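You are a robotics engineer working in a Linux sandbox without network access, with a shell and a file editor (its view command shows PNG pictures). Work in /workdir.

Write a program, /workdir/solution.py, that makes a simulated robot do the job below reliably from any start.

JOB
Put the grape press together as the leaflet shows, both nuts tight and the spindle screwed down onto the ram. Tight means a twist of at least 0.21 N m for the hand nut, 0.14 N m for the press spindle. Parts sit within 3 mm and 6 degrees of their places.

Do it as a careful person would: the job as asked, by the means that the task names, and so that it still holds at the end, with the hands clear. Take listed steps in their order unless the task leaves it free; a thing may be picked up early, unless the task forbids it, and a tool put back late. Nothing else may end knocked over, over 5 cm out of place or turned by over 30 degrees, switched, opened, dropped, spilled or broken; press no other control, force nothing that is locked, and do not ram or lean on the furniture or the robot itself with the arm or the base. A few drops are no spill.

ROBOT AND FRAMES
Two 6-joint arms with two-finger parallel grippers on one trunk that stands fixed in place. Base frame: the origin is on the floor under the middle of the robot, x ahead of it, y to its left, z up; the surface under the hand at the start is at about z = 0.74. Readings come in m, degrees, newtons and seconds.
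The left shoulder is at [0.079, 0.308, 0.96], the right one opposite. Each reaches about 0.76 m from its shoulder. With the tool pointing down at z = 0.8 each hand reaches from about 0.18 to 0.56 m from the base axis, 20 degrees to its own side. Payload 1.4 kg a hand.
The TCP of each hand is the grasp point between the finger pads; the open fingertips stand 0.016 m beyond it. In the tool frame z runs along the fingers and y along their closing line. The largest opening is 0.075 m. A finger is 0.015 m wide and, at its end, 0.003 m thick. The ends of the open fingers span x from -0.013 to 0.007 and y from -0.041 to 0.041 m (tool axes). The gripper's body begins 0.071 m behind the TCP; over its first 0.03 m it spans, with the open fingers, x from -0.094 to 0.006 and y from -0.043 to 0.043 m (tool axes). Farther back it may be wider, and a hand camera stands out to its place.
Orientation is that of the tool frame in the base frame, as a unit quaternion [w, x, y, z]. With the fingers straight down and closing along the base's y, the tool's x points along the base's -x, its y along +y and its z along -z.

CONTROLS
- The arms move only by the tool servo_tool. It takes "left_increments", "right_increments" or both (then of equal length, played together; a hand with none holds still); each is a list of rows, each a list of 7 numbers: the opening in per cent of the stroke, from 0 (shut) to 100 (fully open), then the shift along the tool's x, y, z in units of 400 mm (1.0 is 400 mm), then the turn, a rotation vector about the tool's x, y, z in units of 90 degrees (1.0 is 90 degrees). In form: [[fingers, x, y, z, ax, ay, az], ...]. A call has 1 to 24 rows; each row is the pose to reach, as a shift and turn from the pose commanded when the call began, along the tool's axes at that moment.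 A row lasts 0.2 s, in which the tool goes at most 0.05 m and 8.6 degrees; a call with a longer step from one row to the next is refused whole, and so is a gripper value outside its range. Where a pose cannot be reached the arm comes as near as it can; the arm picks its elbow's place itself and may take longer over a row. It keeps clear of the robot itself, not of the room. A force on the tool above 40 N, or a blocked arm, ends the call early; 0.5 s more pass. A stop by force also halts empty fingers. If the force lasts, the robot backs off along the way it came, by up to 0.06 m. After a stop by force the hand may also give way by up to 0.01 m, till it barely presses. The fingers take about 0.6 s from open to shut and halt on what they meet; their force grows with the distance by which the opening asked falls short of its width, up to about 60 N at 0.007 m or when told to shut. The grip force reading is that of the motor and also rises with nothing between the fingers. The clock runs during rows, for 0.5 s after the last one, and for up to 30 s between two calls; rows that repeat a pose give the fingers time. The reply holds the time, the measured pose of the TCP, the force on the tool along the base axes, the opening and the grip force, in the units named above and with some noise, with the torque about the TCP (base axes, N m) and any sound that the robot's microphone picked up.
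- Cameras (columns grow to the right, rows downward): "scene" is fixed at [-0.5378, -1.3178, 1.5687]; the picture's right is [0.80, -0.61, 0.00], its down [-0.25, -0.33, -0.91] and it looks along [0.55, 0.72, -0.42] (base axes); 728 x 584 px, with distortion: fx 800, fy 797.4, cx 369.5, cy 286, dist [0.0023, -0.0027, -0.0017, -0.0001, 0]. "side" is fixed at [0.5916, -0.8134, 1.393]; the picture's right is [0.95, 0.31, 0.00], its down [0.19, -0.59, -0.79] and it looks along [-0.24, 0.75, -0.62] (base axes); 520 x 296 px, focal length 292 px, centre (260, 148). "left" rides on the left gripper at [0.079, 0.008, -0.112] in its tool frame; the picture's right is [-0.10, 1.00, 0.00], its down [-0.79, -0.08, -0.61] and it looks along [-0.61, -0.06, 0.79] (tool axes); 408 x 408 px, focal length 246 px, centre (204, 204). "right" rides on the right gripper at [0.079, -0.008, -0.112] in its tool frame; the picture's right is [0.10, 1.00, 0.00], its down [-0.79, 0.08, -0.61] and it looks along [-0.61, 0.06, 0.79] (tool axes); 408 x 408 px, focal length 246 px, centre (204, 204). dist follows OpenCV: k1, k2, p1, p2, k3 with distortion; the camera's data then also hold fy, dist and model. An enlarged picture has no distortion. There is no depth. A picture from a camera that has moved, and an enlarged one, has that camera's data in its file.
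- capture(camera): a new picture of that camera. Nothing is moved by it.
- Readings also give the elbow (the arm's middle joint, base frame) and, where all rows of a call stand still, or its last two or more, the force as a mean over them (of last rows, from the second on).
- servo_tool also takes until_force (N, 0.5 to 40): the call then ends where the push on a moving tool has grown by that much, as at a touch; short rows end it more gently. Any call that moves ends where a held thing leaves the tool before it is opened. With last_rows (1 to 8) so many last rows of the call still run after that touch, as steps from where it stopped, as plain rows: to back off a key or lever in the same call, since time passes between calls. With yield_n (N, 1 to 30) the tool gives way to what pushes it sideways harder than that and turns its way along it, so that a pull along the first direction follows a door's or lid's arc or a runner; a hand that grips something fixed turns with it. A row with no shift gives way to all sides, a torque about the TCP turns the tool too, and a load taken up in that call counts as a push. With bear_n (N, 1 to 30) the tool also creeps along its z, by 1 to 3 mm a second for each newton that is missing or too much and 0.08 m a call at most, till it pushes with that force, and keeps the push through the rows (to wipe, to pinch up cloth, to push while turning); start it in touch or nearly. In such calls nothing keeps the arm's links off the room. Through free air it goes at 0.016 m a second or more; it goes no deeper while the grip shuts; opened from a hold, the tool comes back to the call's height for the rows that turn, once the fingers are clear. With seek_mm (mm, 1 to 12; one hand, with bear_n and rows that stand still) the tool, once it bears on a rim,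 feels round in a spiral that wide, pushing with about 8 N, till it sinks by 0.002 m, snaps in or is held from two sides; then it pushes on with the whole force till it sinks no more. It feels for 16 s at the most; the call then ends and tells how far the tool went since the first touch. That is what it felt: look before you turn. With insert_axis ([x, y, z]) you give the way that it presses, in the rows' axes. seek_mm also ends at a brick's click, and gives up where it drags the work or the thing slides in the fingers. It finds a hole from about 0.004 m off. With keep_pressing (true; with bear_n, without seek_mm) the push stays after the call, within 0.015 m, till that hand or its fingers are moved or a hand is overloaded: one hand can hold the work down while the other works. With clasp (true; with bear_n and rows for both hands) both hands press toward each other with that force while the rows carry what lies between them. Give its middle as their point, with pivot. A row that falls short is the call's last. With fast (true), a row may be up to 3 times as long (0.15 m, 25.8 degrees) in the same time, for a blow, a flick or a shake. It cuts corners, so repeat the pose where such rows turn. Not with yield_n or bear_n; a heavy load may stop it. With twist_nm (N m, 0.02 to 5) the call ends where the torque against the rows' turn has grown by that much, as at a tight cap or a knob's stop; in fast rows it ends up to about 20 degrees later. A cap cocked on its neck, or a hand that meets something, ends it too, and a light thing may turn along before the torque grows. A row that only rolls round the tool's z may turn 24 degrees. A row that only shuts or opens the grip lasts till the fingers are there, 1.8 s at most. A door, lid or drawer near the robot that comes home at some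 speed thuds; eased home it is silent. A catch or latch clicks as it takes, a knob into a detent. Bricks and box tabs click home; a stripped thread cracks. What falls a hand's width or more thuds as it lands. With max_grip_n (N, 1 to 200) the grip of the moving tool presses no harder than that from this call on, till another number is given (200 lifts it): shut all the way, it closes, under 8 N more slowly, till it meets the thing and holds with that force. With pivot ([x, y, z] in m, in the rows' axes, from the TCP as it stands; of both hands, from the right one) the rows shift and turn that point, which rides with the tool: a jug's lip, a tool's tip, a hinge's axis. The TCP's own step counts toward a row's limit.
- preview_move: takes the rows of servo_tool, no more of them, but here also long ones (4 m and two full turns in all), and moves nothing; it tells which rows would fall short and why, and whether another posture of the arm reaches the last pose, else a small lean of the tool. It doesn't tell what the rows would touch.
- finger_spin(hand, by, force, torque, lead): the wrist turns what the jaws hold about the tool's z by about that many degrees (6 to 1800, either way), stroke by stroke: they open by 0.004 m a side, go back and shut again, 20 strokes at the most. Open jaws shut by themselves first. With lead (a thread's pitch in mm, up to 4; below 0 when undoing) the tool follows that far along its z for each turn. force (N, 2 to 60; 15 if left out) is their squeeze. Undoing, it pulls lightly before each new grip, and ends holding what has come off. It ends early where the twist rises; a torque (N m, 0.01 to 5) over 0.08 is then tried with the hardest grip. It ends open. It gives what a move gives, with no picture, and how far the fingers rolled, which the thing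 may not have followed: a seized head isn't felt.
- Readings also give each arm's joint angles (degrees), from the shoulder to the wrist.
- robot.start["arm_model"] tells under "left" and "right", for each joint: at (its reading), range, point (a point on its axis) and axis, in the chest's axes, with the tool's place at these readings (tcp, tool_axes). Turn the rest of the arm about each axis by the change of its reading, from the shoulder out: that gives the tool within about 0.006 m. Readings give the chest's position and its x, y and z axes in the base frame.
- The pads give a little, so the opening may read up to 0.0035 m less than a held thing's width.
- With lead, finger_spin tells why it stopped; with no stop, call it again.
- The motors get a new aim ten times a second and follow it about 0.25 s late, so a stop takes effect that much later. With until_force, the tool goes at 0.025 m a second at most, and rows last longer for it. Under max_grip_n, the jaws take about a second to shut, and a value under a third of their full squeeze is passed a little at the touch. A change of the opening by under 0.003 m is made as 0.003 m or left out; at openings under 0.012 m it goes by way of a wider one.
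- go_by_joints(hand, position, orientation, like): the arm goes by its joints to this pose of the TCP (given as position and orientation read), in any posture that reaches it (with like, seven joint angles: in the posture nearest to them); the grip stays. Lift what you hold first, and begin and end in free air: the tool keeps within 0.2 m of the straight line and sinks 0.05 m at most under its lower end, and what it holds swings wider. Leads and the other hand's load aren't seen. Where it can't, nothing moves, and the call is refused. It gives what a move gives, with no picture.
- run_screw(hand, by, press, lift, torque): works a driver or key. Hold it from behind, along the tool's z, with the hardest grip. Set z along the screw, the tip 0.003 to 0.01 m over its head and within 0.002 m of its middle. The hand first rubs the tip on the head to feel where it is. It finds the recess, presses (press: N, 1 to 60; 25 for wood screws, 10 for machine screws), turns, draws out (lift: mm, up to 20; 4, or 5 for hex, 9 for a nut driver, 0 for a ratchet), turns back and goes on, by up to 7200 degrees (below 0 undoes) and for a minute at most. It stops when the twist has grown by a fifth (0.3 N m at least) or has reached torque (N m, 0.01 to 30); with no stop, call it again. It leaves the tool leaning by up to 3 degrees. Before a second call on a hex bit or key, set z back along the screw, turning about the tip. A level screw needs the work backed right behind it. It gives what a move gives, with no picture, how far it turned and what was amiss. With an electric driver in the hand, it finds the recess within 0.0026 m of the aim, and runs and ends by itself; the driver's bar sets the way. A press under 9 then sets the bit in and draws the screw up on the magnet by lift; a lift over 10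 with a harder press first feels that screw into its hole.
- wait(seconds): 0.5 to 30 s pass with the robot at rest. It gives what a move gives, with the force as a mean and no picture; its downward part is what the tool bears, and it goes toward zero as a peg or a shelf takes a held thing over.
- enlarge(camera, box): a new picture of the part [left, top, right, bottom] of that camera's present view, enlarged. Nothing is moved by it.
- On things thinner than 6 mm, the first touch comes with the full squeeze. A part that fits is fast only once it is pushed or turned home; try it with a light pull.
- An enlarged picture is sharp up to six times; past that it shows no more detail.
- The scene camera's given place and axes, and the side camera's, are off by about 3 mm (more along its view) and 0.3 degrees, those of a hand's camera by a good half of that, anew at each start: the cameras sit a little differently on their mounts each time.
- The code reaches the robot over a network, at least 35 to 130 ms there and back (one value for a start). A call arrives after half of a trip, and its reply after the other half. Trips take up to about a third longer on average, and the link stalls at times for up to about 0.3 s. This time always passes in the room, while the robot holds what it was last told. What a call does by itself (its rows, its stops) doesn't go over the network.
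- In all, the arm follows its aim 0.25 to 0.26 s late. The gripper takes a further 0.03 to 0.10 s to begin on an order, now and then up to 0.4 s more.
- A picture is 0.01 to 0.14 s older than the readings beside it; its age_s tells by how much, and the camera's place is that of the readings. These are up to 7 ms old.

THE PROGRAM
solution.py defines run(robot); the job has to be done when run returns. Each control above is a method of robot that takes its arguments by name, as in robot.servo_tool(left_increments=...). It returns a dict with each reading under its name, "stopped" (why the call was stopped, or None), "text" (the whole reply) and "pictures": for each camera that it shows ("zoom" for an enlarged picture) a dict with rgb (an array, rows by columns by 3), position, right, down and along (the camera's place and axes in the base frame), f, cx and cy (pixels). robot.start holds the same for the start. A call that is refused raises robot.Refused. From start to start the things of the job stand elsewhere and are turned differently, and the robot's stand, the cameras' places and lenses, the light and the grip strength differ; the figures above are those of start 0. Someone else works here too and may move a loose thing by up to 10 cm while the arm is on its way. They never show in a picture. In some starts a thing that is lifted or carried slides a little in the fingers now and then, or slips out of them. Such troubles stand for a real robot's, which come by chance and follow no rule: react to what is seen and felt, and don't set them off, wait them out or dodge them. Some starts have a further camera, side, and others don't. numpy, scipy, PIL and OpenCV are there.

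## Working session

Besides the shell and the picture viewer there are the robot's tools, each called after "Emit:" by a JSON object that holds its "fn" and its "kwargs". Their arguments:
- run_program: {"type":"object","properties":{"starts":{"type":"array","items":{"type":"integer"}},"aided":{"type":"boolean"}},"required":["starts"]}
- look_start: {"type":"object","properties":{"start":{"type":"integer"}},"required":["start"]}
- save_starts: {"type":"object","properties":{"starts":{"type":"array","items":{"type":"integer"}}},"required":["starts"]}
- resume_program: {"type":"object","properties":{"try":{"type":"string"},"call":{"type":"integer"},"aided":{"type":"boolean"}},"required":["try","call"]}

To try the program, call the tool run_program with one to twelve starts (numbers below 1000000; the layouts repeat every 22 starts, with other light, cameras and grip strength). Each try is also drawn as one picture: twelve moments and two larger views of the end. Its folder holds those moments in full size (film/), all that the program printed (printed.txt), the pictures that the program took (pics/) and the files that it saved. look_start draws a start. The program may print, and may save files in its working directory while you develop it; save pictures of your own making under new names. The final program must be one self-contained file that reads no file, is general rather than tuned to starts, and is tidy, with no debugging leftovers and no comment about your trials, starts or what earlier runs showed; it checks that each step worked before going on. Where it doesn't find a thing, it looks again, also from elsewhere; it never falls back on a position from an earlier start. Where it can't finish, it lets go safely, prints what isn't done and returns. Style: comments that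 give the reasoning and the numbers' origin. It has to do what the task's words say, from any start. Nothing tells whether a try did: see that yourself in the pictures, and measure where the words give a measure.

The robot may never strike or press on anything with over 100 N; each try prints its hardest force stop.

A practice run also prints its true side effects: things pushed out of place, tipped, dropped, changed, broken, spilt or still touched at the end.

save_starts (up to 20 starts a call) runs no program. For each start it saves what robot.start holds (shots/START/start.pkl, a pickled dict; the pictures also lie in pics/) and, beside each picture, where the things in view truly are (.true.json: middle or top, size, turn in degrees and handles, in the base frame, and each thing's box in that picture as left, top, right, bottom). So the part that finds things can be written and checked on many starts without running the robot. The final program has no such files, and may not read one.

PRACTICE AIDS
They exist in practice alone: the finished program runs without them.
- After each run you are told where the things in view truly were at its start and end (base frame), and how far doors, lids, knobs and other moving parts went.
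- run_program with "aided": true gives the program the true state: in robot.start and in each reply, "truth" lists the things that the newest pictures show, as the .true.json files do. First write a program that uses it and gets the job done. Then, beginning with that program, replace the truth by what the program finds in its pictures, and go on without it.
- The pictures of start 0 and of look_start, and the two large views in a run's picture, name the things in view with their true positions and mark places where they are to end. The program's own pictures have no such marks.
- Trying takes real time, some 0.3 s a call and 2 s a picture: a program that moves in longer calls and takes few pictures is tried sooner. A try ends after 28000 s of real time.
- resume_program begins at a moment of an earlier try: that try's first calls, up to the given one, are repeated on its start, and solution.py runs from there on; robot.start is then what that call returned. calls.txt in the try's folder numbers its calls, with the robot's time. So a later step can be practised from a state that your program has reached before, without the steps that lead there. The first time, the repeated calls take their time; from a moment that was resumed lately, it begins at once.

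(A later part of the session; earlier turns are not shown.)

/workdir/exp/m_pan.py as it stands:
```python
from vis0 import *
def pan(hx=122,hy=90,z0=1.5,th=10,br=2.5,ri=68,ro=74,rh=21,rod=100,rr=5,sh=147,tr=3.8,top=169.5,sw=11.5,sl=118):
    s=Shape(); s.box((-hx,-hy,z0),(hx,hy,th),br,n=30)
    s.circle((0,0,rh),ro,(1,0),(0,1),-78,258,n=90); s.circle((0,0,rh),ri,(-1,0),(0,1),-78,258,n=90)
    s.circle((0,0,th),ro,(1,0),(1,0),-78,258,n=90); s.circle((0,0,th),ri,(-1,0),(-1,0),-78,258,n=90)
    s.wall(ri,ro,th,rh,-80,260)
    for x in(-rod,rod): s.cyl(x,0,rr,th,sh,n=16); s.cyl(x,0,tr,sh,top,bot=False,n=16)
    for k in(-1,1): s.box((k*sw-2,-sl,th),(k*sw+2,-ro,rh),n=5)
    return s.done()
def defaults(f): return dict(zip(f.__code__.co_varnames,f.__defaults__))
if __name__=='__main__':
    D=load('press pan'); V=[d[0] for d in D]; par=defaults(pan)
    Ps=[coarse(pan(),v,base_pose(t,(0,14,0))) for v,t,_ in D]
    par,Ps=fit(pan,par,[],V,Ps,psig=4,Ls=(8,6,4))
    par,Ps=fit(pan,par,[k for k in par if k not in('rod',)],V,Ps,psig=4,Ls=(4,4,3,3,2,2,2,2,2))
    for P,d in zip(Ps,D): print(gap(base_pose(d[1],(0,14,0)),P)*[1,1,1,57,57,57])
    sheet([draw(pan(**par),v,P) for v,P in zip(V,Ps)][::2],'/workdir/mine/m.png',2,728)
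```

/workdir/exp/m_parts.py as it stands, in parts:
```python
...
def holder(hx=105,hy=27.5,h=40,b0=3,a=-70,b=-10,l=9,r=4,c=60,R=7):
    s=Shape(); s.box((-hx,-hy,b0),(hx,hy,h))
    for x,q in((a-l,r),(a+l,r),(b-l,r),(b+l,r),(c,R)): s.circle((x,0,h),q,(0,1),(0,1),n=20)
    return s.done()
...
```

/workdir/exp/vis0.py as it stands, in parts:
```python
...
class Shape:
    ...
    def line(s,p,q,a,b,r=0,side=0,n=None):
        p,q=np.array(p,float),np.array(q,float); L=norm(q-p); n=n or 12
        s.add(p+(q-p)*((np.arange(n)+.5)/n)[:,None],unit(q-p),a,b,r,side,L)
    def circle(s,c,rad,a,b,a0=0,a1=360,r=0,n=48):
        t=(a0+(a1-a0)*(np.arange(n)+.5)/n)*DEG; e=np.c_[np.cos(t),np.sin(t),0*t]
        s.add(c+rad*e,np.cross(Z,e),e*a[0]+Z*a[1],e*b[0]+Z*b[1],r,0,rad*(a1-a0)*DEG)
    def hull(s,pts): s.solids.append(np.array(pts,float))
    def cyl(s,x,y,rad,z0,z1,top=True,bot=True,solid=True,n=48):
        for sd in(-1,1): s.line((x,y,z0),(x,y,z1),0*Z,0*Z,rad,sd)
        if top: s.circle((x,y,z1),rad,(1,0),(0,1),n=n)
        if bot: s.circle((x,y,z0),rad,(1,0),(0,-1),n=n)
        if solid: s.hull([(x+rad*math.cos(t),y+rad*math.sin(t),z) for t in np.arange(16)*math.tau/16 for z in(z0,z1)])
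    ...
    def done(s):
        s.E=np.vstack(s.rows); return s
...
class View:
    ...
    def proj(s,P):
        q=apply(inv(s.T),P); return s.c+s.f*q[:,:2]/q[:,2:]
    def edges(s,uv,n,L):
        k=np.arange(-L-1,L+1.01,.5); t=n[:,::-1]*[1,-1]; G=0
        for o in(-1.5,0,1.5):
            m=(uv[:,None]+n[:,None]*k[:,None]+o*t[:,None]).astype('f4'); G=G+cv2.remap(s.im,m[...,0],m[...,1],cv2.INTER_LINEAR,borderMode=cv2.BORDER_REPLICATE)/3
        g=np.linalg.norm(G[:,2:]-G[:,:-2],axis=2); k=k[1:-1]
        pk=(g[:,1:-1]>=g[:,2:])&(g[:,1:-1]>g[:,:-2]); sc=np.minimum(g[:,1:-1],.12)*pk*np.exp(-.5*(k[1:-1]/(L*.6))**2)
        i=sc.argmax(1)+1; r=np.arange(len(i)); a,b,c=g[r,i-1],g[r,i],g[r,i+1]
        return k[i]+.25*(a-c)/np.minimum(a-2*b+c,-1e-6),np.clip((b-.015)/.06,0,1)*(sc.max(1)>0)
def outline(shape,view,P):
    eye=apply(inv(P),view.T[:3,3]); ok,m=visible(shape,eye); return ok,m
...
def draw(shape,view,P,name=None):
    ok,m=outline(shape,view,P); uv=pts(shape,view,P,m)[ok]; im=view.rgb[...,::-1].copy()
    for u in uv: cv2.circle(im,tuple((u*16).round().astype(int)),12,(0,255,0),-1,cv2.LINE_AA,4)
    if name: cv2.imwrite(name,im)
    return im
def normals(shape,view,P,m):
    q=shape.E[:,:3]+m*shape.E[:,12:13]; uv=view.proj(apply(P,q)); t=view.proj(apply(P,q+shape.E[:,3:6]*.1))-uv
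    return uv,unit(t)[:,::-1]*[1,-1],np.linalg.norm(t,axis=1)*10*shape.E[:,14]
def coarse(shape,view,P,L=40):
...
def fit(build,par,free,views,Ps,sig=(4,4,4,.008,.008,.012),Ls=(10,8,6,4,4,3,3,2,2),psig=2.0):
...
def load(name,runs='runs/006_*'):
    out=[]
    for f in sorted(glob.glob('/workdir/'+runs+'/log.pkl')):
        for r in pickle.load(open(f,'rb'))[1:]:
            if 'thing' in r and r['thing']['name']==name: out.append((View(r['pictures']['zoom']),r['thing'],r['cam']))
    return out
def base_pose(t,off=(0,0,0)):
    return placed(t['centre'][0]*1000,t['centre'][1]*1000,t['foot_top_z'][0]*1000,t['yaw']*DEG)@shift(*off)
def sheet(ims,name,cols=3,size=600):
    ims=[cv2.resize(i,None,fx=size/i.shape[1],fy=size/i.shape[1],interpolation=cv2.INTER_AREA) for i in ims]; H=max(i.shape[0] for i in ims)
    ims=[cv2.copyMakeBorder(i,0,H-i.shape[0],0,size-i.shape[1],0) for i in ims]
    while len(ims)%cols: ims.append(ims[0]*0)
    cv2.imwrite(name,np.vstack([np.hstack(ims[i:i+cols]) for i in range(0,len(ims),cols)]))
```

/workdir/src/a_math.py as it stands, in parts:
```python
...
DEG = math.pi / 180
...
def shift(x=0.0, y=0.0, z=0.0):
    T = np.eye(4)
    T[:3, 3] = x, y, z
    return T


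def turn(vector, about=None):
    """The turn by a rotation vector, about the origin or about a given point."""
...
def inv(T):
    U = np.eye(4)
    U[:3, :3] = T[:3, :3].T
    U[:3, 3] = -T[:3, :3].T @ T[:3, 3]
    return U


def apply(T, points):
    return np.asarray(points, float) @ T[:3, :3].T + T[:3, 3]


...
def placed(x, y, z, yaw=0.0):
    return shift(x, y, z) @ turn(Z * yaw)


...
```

Emit:
{"fn": "run_program", "kwargs": {"starts": [0,2,3,6,15,9], "aided": true}}

```text
start 0: the program ran to its end; ended at 46 s after 102 calls; force stops 0; side effects: none; picture: runs/016_start0/film.png
truly, at the start (base frame, m): press pan middle [0.465, 0.045, 0.825], turned -95.0 degrees; strainer dish middle [0.306, 0.262, 0.748], turned 113.0 degrees; basket half middle [0.606, 0.268, 0.782], turned 91.0 degrees; basket half middle [0.525, 0.382, 0.782], turned -82.0 degrees; brass staple middle [0.595, -0.315, 0.759], turned 69.0 degrees; spacer tube middle [0.31, 0.405, 0.812], turned -91.0 degrees; brass staple middle [0.5, -0.406, 0.759], turned -59.0 degrees; spacer tube middle [0.38, 0.404, 0.812], turned -91.0 degrees; press ram middle [0.425, -0.258, 0.79], turned -30.0 degrees; crossbar middle [0.26, -0.173, 0.751], turned 88.0 degrees; hand nut middle [0.432, -0.363, 0.749], turned -130.0 degrees; hand nut middle [0.32, -0.278, 0.749], turned -118.0 degrees; press spindle middle [0.426, -0.438, 0.757], turned 75.0 degrees; spacer holder middle [0.345, 0.405, 0.765], turned -91.0 degrees; press parts holder middle [0.545, -0.22, 0.76], turned -90.0 degrees
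truly, at the end (base frame, m): press pan middle [0.465, 0.045, 0.825], turned -95.0 degrees; strainer dish middle [0.306, 0.262, 0.748], turned 113.0 degrees; basket half middle [0.606, 0.268, 0.782], turned 91.0 degrees; basket half middle [0.525, 0.382, 0.782], turned -82.0 degrees; brass staple middle [0.595, -0.315, 0.759], turned 69.0 degrees; spacer tube middle [0.31, 0.405, 0.812], turned -91.0 degrees; brass staple middle [0.5, -0.406, 0.759], turned -59.0 degrees; spacer tube middle [0.38, 0.404, 0.812], turned -91.0 degrees; press ram middle [0.425, -0.258, 0.79], turned -30.0 degrees; crossbar middle [0.26, -0.173, 0.751], turned 88.0 degrees; hand nut middle [0.432, -0.363, 0.749], turned -130.0 degrees; hand nut middle [0.32, -0.278, 0.749], turned -118.0 degrees; press spindle middle [0.426, -0.438, 0.757], turned 75.0 degrees; spacer holder middle [0.345, 0.405, 0.765], turned -91.0 degrees

start 2: the program ran to its end; ended at 42 s after 102 calls; force stops 0; side effects: none; picture: runs/016_start2/film.png
truly, at the start (base frame, m): press pan middle [0.551, 0.171, 0.825], turned 174.0 degrees; strainer dish middle [0.402, 0.399, 0.748], turned 86.0 degrees; basket half middle [0.608, 0.452, 0.782], turned -78.0 degrees; basket half middle [0.661, 0.584, 0.782], turned 94.0 degrees; brass staple middle [0.702, -0.055, 0.759], turned -62.0 degrees; spacer tube middle [0.372, 0.582, 0.812], turned -111.0 degrees; brass staple middle [0.596, -0.228, 0.746], turned 170.0 degrees; spacer tube middle [0.437, 0.557, 0.812], turned -111.0 degrees; press ram middle [0.444, -0.02, 0.79], turned -171.0 degrees; crossbar middle [0.327, 0.0, 0.751], turned -100.0 degrees; hand nut middle [0.673, -0.044, 0.749], turned 150.0 degrees; hand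 nut middle [0.371, -0.207, 0.749], turned 53.0 degrees; press spindle middle [0.451, -0.245, 0.757], turned -140.0 degrees; spacer holder middle [0.404, 0.569, 0.765], turned -111.0 degrees; press parts holder middle [0.576, -0.089, 0.76], turned -82.0 degrees
truly, at the end (base frame, m): press pan middle [0.551, 0.171, 0.825], turned 174.0 degrees; strainer dish middle [0.402, 0.399, 0.748], turned 86.0 degrees; basket half middle [0.608, 0.452, 0.782], turned -78.0 degrees; basket half middle [0.661, 0.584, 0.782], turned 94.0 degrees; brass staple middle [0.702, -0.055, 0.759], turned -62.0 degrees; spacer tube middle [0.372, 0.582, 0.812], turned -111.0 degrees; brass staple middle [0.596, -0.228, 0.746], turned 170.0 degrees; spacer tube middle [0.437, 0.557, 0.812], turned -111.0 degrees; press ram middle [0.444, -0.02, 0.79], turned -171.0 degrees; crossbar middle [0.327, 0.0, 0.751], turned -100.0 degrees; hand nut middle [0.673, -0.044, 0.749], turned 150.0 degrees; hand nut middle [0.371, -0.207, 0.749], turned 53.0 degrees; press spindle middle [0.451, -0.245, 0.757], turned -140.0 degrees; spacer holder middle [0.404, 0.569, 0.765], turned -111.0 degrees

start 3: the program ran to its end; ended at 41 s after 102 calls; force stops 0; side effects: none; picture: runs/016_start3/film.png
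truly, at the start (base frame, m): press pan middle [0.501, 0.13, 0.825], turned -90.0 degrees; strainer dish middle [0.386, 0.334, 0.748], turned -80.0 degrees; basket half middle [0.631, 0.351, 0.782], turned 114.0 degrees; basket half middle [0.637, 0.526, 0.782], turned -143.0 degrees; brass staple middle [0.631, 0.231, 0.759], turned -98.0 degrees; spacer tube middle [0.343, 0.497, 0.812], turned -113.0 degrees; brass staple middle [0.584, -0.328, 0.759], turned 93.0 degrees; spacer tube middle [0.407, 0.47, 0.812], turned -113.0 degrees; press ram middle [0.49, -0.07, 0.79], turned -92.0 degrees; crossbar middle [0.333, 0.095, 0.751], turned 74.0 degrees; hand nut middle [0.364, -0.175, 0.749], turned 170.0 degrees; hand nut middle [0.312, -0.104, 0.749], turned -55.0 degrees; press spindle middle [0.552, -0.195, 0.781], turned 35.0 degrees; spacer holder middle [0.375, 0.483, 0.765], turned -113.0 degrees
truly, at the end (base frame, m): press pan middle [0.501, 0.13, 0.825], turned -90.0 degrees; strainer dish middle [0.386, 0.334, 0.748], turned -80.0 degrees; basket half middle [0.631, 0.351, 0.782], turned 114.0 degrees; basket half middle [0.637, 0.526, 0.782], turned -143.0 degrees; brass staple middle [0.631, 0.231, 0.759], turned -98.0 degrees; spacer tube middle [0.343, 0.497, 0.812], turned -113.0 degrees; brass staple middle [0.584, -0.328, 0.759], turned 93.0 degrees; spacer tube middle [0.407, 0.47, 0.812], turned -113.0 degrees; press ram middle [0.49, -0.07, 0.79], turned -92.0 degrees; crossbar middle [0.333, 0.095, 0.751], turned 74.0 degrees; hand nut middle [0.364, -0.175, 0.749], turned 170.0 degrees; hand nut middle [0.312, -0.104, 0.749], turned -55.0 degrees; press spindle middle [0.552, -0.195, 0.781], turned 35.0 degrees; spacer holder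 middle [0.375, 0.483, 0.765], turned -113.0 degrees

start 6: the program ran to its end; ended at 43 s after 102 calls; force stops 0; side effects: none; picture: runs/016_start6/film.png
truly, at the start (base frame, m): press pan middle [0.479, 0.235, 0.825], turned -86.0 degrees; strainer dish middle [0.307, 0.454, 0.748], turned 169.0 degrees; basket half middle [0.566, 0.623, 0.782], turned 127.0 degrees; basket half middle [0.547, 0.455, 0.782], turned 85.0 degrees; brass staple middle [0.373, -0.256, 0.759], turned -19.0 degrees; spacer tube middle [0.289, 0.565, 0.812], turned -88.0 degrees; brass staple middle [0.498, -0.237, 0.759], turned -116.0 degrees; spacer tube middle [0.359, 0.568, 0.812], turned -88.0 degrees; press ram middle [0.382, -0.017, 0.79], turned 81.0 degrees; crossbar middle [0.269, -0.09, 0.751], turned -86.0 degrees; hand nut middle [0.435, -0.155, 0.749], turned -55.0 degrees; hand nut middle [0.495, 0.023, 0.749], turned 30.0 degrees; press spindle middle [0.575, -0.209, 0.781], turned -126.0 degrees; spacer holder middle [0.324, 0.567, 0.765], turned -88.0 degrees
truly, at the end (base frame, m): press pan middle [0.479, 0.235, 0.825], turned -86.0 degrees; strainer dish middle [0.307, 0.454, 0.748], turned 169.0 degrees; basket half middle [0.566, 0.623, 0.782], turned 127.0 degrees; basket half middle [0.547, 0.455, 0.782], turned 85.0 degrees; brass staple middle [0.373, -0.256, 0.759], turned -19.0 degrees; spacer tube middle [0.289, 0.565, 0.812], turned -88.0 degrees; brass staple middle [0.498, -0.237, 0.759], turned -116.0 degrees; spacer tube middle [0.359, 0.568, 0.812], turned -88.0 degrees; press ram middle [0.382, -0.017, 0.79], turned 81.0 degrees; crossbar middle [0.269, -0.09, 0.751], turned -86.0 degrees; hand nut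 middle [0.435, -0.155, 0.749], turned -55.0 degrees; hand nut middle [0.495, 0.023, 0.749], turned 30.0 degrees; press spindle middle [0.575, -0.209, 0.781], turned -126.0 degrees; spacer holder middle [0.324, 0.567, 0.765], turned -88.0 degrees

start 15: the program ran to its end; ended at 45 s after 102 calls; force stops 0; side effects: none; picture: runs/016_start15/film.png
truly, at the start (base frame, m): press pan middle [0.257, 0.35, 0.825], turned -140.0 degrees; strainer dish middle [0.092, 0.502, 0.748], turned 132.0 degrees; basket half middle [0.26, 0.639, 0.782], turned -77.0 degrees; basket half middle [0.171, 0.814, 0.782], turned 0.0 degrees; brass staple middle [0.494, 0.108, 0.759], turned -39.0 degrees; spacer tube middle [-0.079, 0.566, 0.812], turned -21.0 degrees; brass staple middle [0.559, 0.114, 0.759], turned -87.0 degrees; spacer tube middle [-0.053, 0.631, 0.812], turned -21.0 degrees; press ram middle [0.445, 0.217, 0.79], turned 138.0 degrees; crossbar middle [0.364, 0.107, 0.751], turned -69.0 degrees; hand nut middle [0.574, 0.05, 0.749], turned -38.0 degrees; hand nut middle [0.552, 0.422, 0.749], turned -125.0 degrees; press spindle middle [0.404, 0.527, 0.757], turned 96.0 degrees; press parts holder middle [0.541, 0.301, 0.76], turned -45.0 degrees; press leaflet middle [0.525, 0.68, 0.873], turned -41.0 degrees
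truly, at the end (base frame, m): press pan middle [0.257, 0.35, 0.825], turned -140.0 degrees; strainer dish middle [0.092, 0.502, 0.748], turned 132.0 degrees; basket half middle [0.26, 0.639, 0.782], turned -77.0 degrees; basket half middle [0.171, 0.814, 0.782], turned 0.0 degrees; brass staple middle [0.494, 0.108, 0.759], turned -39.0 degrees; spacer tube middle [-0.079, 0.566, 0.812], turned -21.0 degrees; brass staple middle [0.559, 0.114, 0.759], turned -87.0 degrees; spacer tube middle [-0.053, 0.631, 0.812], turned -21.0 degrees; press ram middle [0.445, 0.217, 0.79], turned 138.0 degrees; crossbar middle [0.364, 0.107, 0.751], turned -69.0 degrees; hand nut middle [0.574, 0.05, 0.749], turned -38.0 degrees; hand nut middle [0.552, 0.422, 0.749], turned -125.0 degrees; press spindle middle [0.404, 0.527, 0.757], turned 96.0 degrees; spacer holder middle [-0.066, 0.599, 0.765], turned -21.0 degrees; press leaflet middle [0.525, 0.68, 0.873], turned -41.0 degrees

start 9: the program ran to its end; ended at 43 s after 102 calls; force stops 0; side effects: none; picture: runs/016_start9/film.png
truly, at the start (base frame, m): press pan middle [0.489, 0.253, 0.825], turned 0.0 degrees; strainer dish middle [0.285, 0.413, 0.748], turned 74.0 degrees; basket half middle [0.487, 0.407, 0.782], turned 91.0 degrees; basket half middle [0.502, 0.596, 0.782], turned -12.0 degrees; brass staple middle [0.6, -0.143, 0.759], turned -27.0 degrees; spacer tube middle [0.306, 0.565, 0.812], turned -88.0 degrees; brass staple middle [0.46, 0.039, 0.759], turned 18.0 degrees; spacer tube middle [0.376, 0.568, 0.812], turned -88.0 degrees; press ram middle [0.41, -0.1, 0.79], turned 50.0 degrees; crossbar middle [0.314, 0.149, 0.751], turned -90.0 degrees; hand nut middle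 [0.286, -0.285, 0.749], turned 141.0 degrees; hand nut middle [0.532, 0.088, 0.749], turned -2.0 degrees; press spindle middle [0.618, 0.092, 0.757], turned 129.0 degrees; spacer holder middle [0.341, 0.566, 0.765], turned -88.0 degrees; press parts holder middle [0.545, -0.07, 0.76], turned -90.0 degrees
truly, at the end (base frame, m): press pan middle [0.489, 0.253, 0.825], turned 0.0 degrees; strainer dish middle [0.285, 0.413, 0.748], turned 74.0 degrees; basket half middle [0.487, 0.407, 0.782], turned 91.0 degrees; basket half middle [0.502, 0.596, 0.782], turned -12.0 degrees; brass staple middle [0.6, -0.143, 0.759], turned -27.0 degrees; spacer tube middle [0.306, 0.565, 0.812], turned -88.0 degrees; brass staple middle [0.46, 0.039, 0.759], turned 18.0 degrees; spacer tube middle [0.376, 0.568, 0.812], turned -88.0 degrees; press ram middle [0.41, -0.1, 0.79], turned 50.0 degrees; crossbar middle [0.314, 0.149, 0.751], turned -90.0 degrees; hand nut middle [0.286, -0.285, 0.749], turned 141.0 degrees; hand nut middle [0.532, 0.088, 0.749], turned -2.0 degrees; press spindle middle [0.618, 0.092, 0.757], turned 129.0 degrees; spacer holder middle [0.341, 0.566, 0.765], turned -88.0 degrees
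```

```bash
cd /workdir; ls -d runs/016*; python - <<'E'
import pickle,cv2,numpy as np,glob
ims=[]
for f in ['runs/016_start2/survey.pkl','runs/016_start15/survey.pkl']:
    st,o=pickle.load(open(f,'rb'))
    ims+=[cv2.imdecode(v['pic']['rgb'],1)[:300,:,::-1] for v in o]
im=np.vstack([np.hstack(ims[i:i+6]) for i in range(0,24,6)]); cv2.imwrite('mine/m.png',cv2.resize(im,None,fx=.75,fy=.75,interpolation=cv2.INTER_AREA))
E
```

```text
runs/016_start0
runs/016_start15
runs/016_start2
runs/016_start3
runs/016_start6
runs/016_start9
```

View /workdir/mine/m.png

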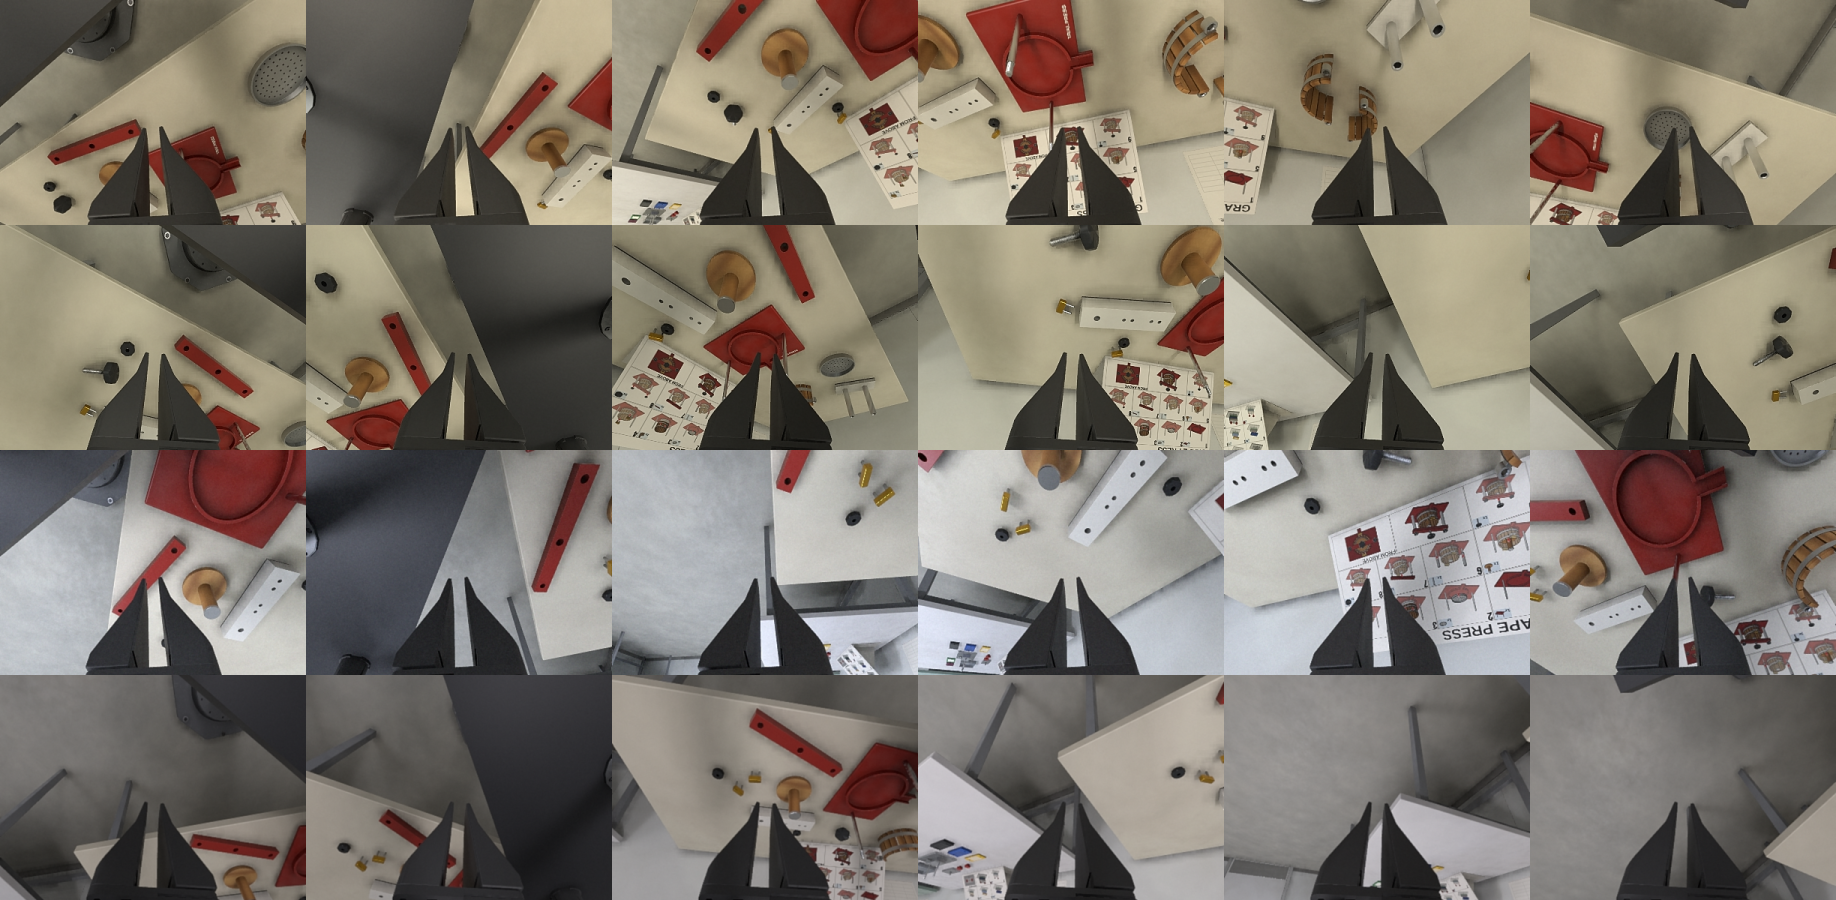

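```bash
cd /workdir/exp; cat > m_more.py <<'E'
from vis0 import *
from m_pan import pan,defaults
import json
def views(s):
    st,o=pickle.load(open(glob.glob(f'/workdir/runs/01*_start{s}/survey.pkl')[0],'rb')); T={}
    for v in o:
        t=v['truth']; t=t['things'] if isinstance(t,dict) else t
        for x in t: T[(x['name'],tuple(x['centre']))]=x
    V=[]
    for v in o:
        p=dict(v['pic']); p['rgb']=cv2.imdecode(v['big'],1); p['f']*=3;p['cx']*=3;p['cy']*=3; V.append(View(p))
    return V,list(T.values())
def fixcam(v,T):
    t=[x for x in T if x['name']=='press pan'][0]; P=base_pose(t,(0,14,0)); sh=pan(hx=122.2,hy=90.1,z0=1.9,th=11.8,br=4.9,rh=23.6,sh=148,top=170)
    Q=coarse(sh,v,P,70); _,(Q,)=fit(lambda:sh,{},[],[v],[Q],sig=(10,10,10,.04,.04,.04),Ls=(14,12,10,8,6,5,4,3,3,2,2))
    v.T=P@inv(Q)@v.T
def rect(v,P,x0,x1,y0,y1,k=2):
    xs,ys=np.meshgrid(np.arange(x0,x1,1/k),np.arange(y1,y0,-1/k)); uv=v.proj(apply(P,np.c_[xs.ravel(),ys.ravel(),0*xs.ravel()])).astype('f4').reshape(*xs.shape,2)
    im=cv2.remap(v.rgb,uv[...,0],uv[...,1],cv2.INTER_LINEAR)[...,::-1].copy()
    for x in range(int(x0//20*20),int(x1),20): cv2.line(im,(int((x-x0)*k),0),(int((x-x0)*k),14 if x%100==0 else 6),(0,255,0)); 
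    for y in range(int(y0//20*20),int(y1),20): cv2.line(im,(0,int((y1-y)*k)),(14 if y%100==0 else 6,int((y1-y)*k)),(0,255,0))
    return im
def board(hx=210,y0=-96,z0=2,lean=30,L=300):
    s=Shape(); u=np.array([0,math.sin(lean*DEG),math.cos(lean*DEG)]); n=np.cross(X,u); a=np.array([-hx,y0,z0]); b=a+2*hx*X
    s.line(a,b,n,-u,n=60); s.line(a+u*L,b+u*L,n,u,n=60); s.line(a,a+u*L,n,-X,n=40); s.line(b,b+u*L,n,X,n=40); return s.done()
if __name__=='__main__':
    VV=[];PP=[]
    for s,ids in((2,(3,8)),(0,(2,3,8)),(3,(3,8)),(9,(3,))):
        V,T=views(s); t=[x for x in T if x['name']=='press leaflet']
        if not t: continue
        for i in ids: fixcam(V[i],T); VV.append(V[i]); PP.append(base_pose(t[0]))
    print(t)
    par,Ps=fit(board,defaults(board),['y0','lean','L','z0'],VV,PP,sig=(1,1,1,.003,.003,.008),Ls=(40,30,20,14,10,8,6,4,3,3),psig=10)
    F=shift(0,par['y0'],par['z0'])@turn(X*(90-par['lean'])*DEG)
    sheet([draw(board(**par),v,P) for v,P in zip(VV,Ps)][:3]+[rect(v,P@F,-220,220,-20,320) for v,P in zip(VV,Ps)][:3],'/workdir/mine/m.png',3,600)
E
python m_more.py
```

```text
 rms [0.66]
 rms [0.58]
 rms [0.67]
 rms [0.41]
[{'name': 'press leaflet', 'centre': [0.791, 0.192, 0.873], 'size': [0.42, 0.193, 0.265], 'yaw': -92.0, 'tilt': 0, 'foot_top_z': [0.74, 1.005]}]
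y0=-98.22(0.69) lean=29.59(0.17) L=292.56(0.40) z0=4.81(0.71) rms [0.5  0.45 0.58 0.24]
```

View /workdir/mine/m.png

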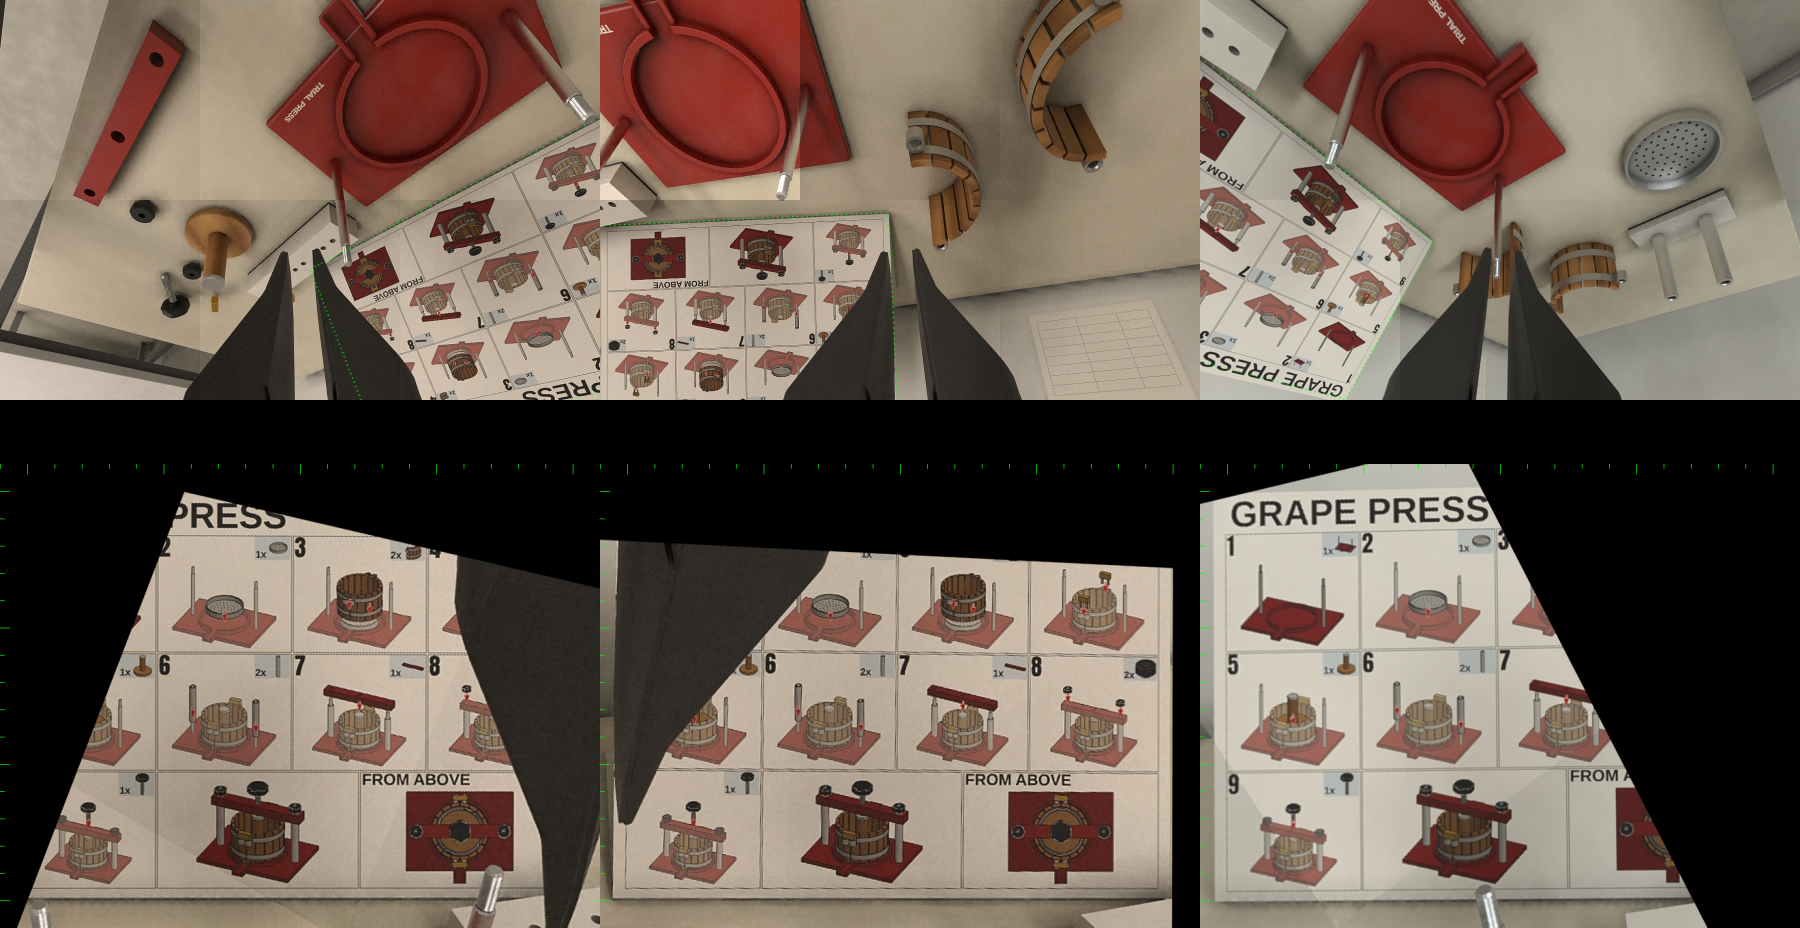

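```bash
cd /workdir/exp; cat > m_more2.py <<'E'
from m_more import *
from m_parts import holder,tubes
def knob(s,n,R,rc,z0,z1,ch,dip=0):
    # rounded polygon: corners of radius rc reaching R
    A=np.arange(n)*math.tau/n; c=(R-rc)*np.c_[np.cos(A),np.sin(A),0*A]
    for k in range(n):
        m=np.array([math.cos(A[k]+math.pi/n),math.sin(A[k]+math.pi/n),0]); p,q=c[k]+m*rc,c[(k+1)%n]+m*rc
        for z,u in((z0,-1),(z1-ch,1)):
            s.line(p+Z*z-m*dip,q+Z*z-m*dip,m,Z*u,n=4); s.circle(c[k]+Z*z,rc,(1,0),(0,u),A[k]/DEG-180/n,A[k]/DEG+180/n,n=2)
        for sd in(-1,1): s.line(c[k]+Z*z0,c[k]+Z*(z1-ch),0*Z,0*Z,rc,sd,n=5)
    s.hull([np.r_[(R-.3)*math.cos(a),(R-.3)*math.sin(a),z] for a in A for z in(z0,z1-ch)])
def nut(R=16,rc=3,z0=4,ch=1,hr=4.3,cr=8.4,dip=.3,tr=14.3):
    s=Shape(); knob(s,8,R,rc,z0,18,ch,dip); s.circle((0,0,18),hr,(0,1),(0,1),n=24); s.cyl(0,0,cr,0,z0,top=False); return s.done()
def spindle(R=25,rc=4,z0=67,ch=1,cr=9,c0=60,sr=5.6,t0=3,tr=3.5,dip=.3):
    s=Shape(); knob(s,6,R,rc,z0,82,ch,dip); s.cyl(0,0,cr,c0,z0,top=False); s.cyl(0,0,sr,t0,c0,False,False); s.circle((0,0,0),tr,(1,-1),(0,-1),n=20); return s.done()
def pic(f):
    p=json.load(open(f+'.json')); p['rgb']=cv2.imread(f+'.png')[...,::-1]; 
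    if 'f' not in p: print(p)
    return View(p)
def crop(v,P,w):
    u=v.proj(apply(P,[[0,0,10]]))[0]; x,y=np.clip((u-w).astype(int),0,None); import copy; c=copy.copy(v); k=4
    c.rgb=cv2.resize(v.rgb[y:y+2*w,x:x+2*w],None,fx=k,fy=k,interpolation=cv2.INTER_CUBIC); c.f=v.f*k; c.c=(v.c-[x,y]+.5)*k-.5; c.im=cv2.GaussianBlur(np.log(c.rgb.astype('f4')+20),(0,0),.8); return c
ims=[]
def best(f,v,P,per,L):
    out=[]
    for a in np.arange(0,per,per/6):
        Q=coarse(f(),v,P@turn(Z*a*DEG),L)
        import io,contextlib; b=io.StringIO()
        with contextlib.redirect_stdout(b): _,(Q,)=fit(f,defaults(f),[],[v],[Q],sig=(5,5,3,.02,.02,.02),Ls=(8,6,4,4))
        ok,m=outline(f(),v,Q); uv,n,w=normals(f(),v,Q,m); d,s=v.edges(uv[ok],n[ok],3); out.append(((s*(abs(d)<1.5)).mean(),a,Q))
    return max(out,key=lambda x:x[0])
if __name__=='__main__':
    d='/workdir/runs/011_start22/pics/'
    v=pic(d+'011_zoom'); sc,a,Q=best(nut,v,placed(432,-363,740),45,150); print(sc,a)
    par,(Q,)=fit(nut,defaults(nut),['rc','ch','hr','dip','z0'],[v],[Q],sig=(5,5,3,.02,.02,.1),Ls=(6,4,4,3,3,3)); ims.append(draw(nut(**par),v,Q))
    v=pic(d+'012_zoom'); r=[]
    for yaw in(-22,):
        P=shift(426,-438,757)@turn(Z*yaw*DEG)@turn(Y*73*DEG)@shift(0,0,-41); r.append(best(spindle,v,P,60,90))
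    sc,a,Q=r[0]; print(sc,a)
    par,(Q,)=fit(spindle,defaults(spindle),['rc','z0','ch','cr','c0','sr','tr','dip'],[v],[Q],sig=(5,5,3,.05,.05,.1),Ls=(14,10,8,6,4,4,3,3,3)); ims.append(draw(spindle(**par),v,Q))
    V,T=views(2); fixcam(V[3],T); t=[x for x in T if x['name']=='press parts holder'][0]
    v=V[9]; P=base_pose(t); Q=coarse(holder(),v,P,70); _,(Q,)=fit(holder,defaults(holder),[],[v],[Q],sig=(10,10,10,.03,.03,.03),Ls=(10,8,6,4,3,3))
    ims.append(rect(v,Q@shift(0,0,40),-120,120,-60,60,3))
    V,T=views(3); fixcam(V[3],T); t=[x for x in T if x['name']=='press spindle'][0]
    for i in(8,9):
        ims.append(crop(V[i],placed(552,-195,760),110).rgb[...,::-1].copy())
    V,T=views(6); ims.append(crop(V[9],placed(575,-209,760),110).rgb[...,::-1].copy())
    sheet(ims,'/workdir/mine/m.png',3,600)
E
python m_more2.py
```

```text
0.61226845 7.5
rc=3.77(0.46) ch=3.15(0.31) hr=4.32(0.03) dip=0.29(0.05) z0=5.21(0.79) rms [0.69]
0.26046997 50.0
rc=4.68(1.72) z0=66.15(1.13) ch=0.58(1.14) cr=8.12(0.21) c0=60.43(1.14) sr=5.43(0.17) tr=3.50(2.00) dip=-1.42(0.71) rms [0.84]
 rms [0.36]
 rms [0.63]
 rms [0.36]
```

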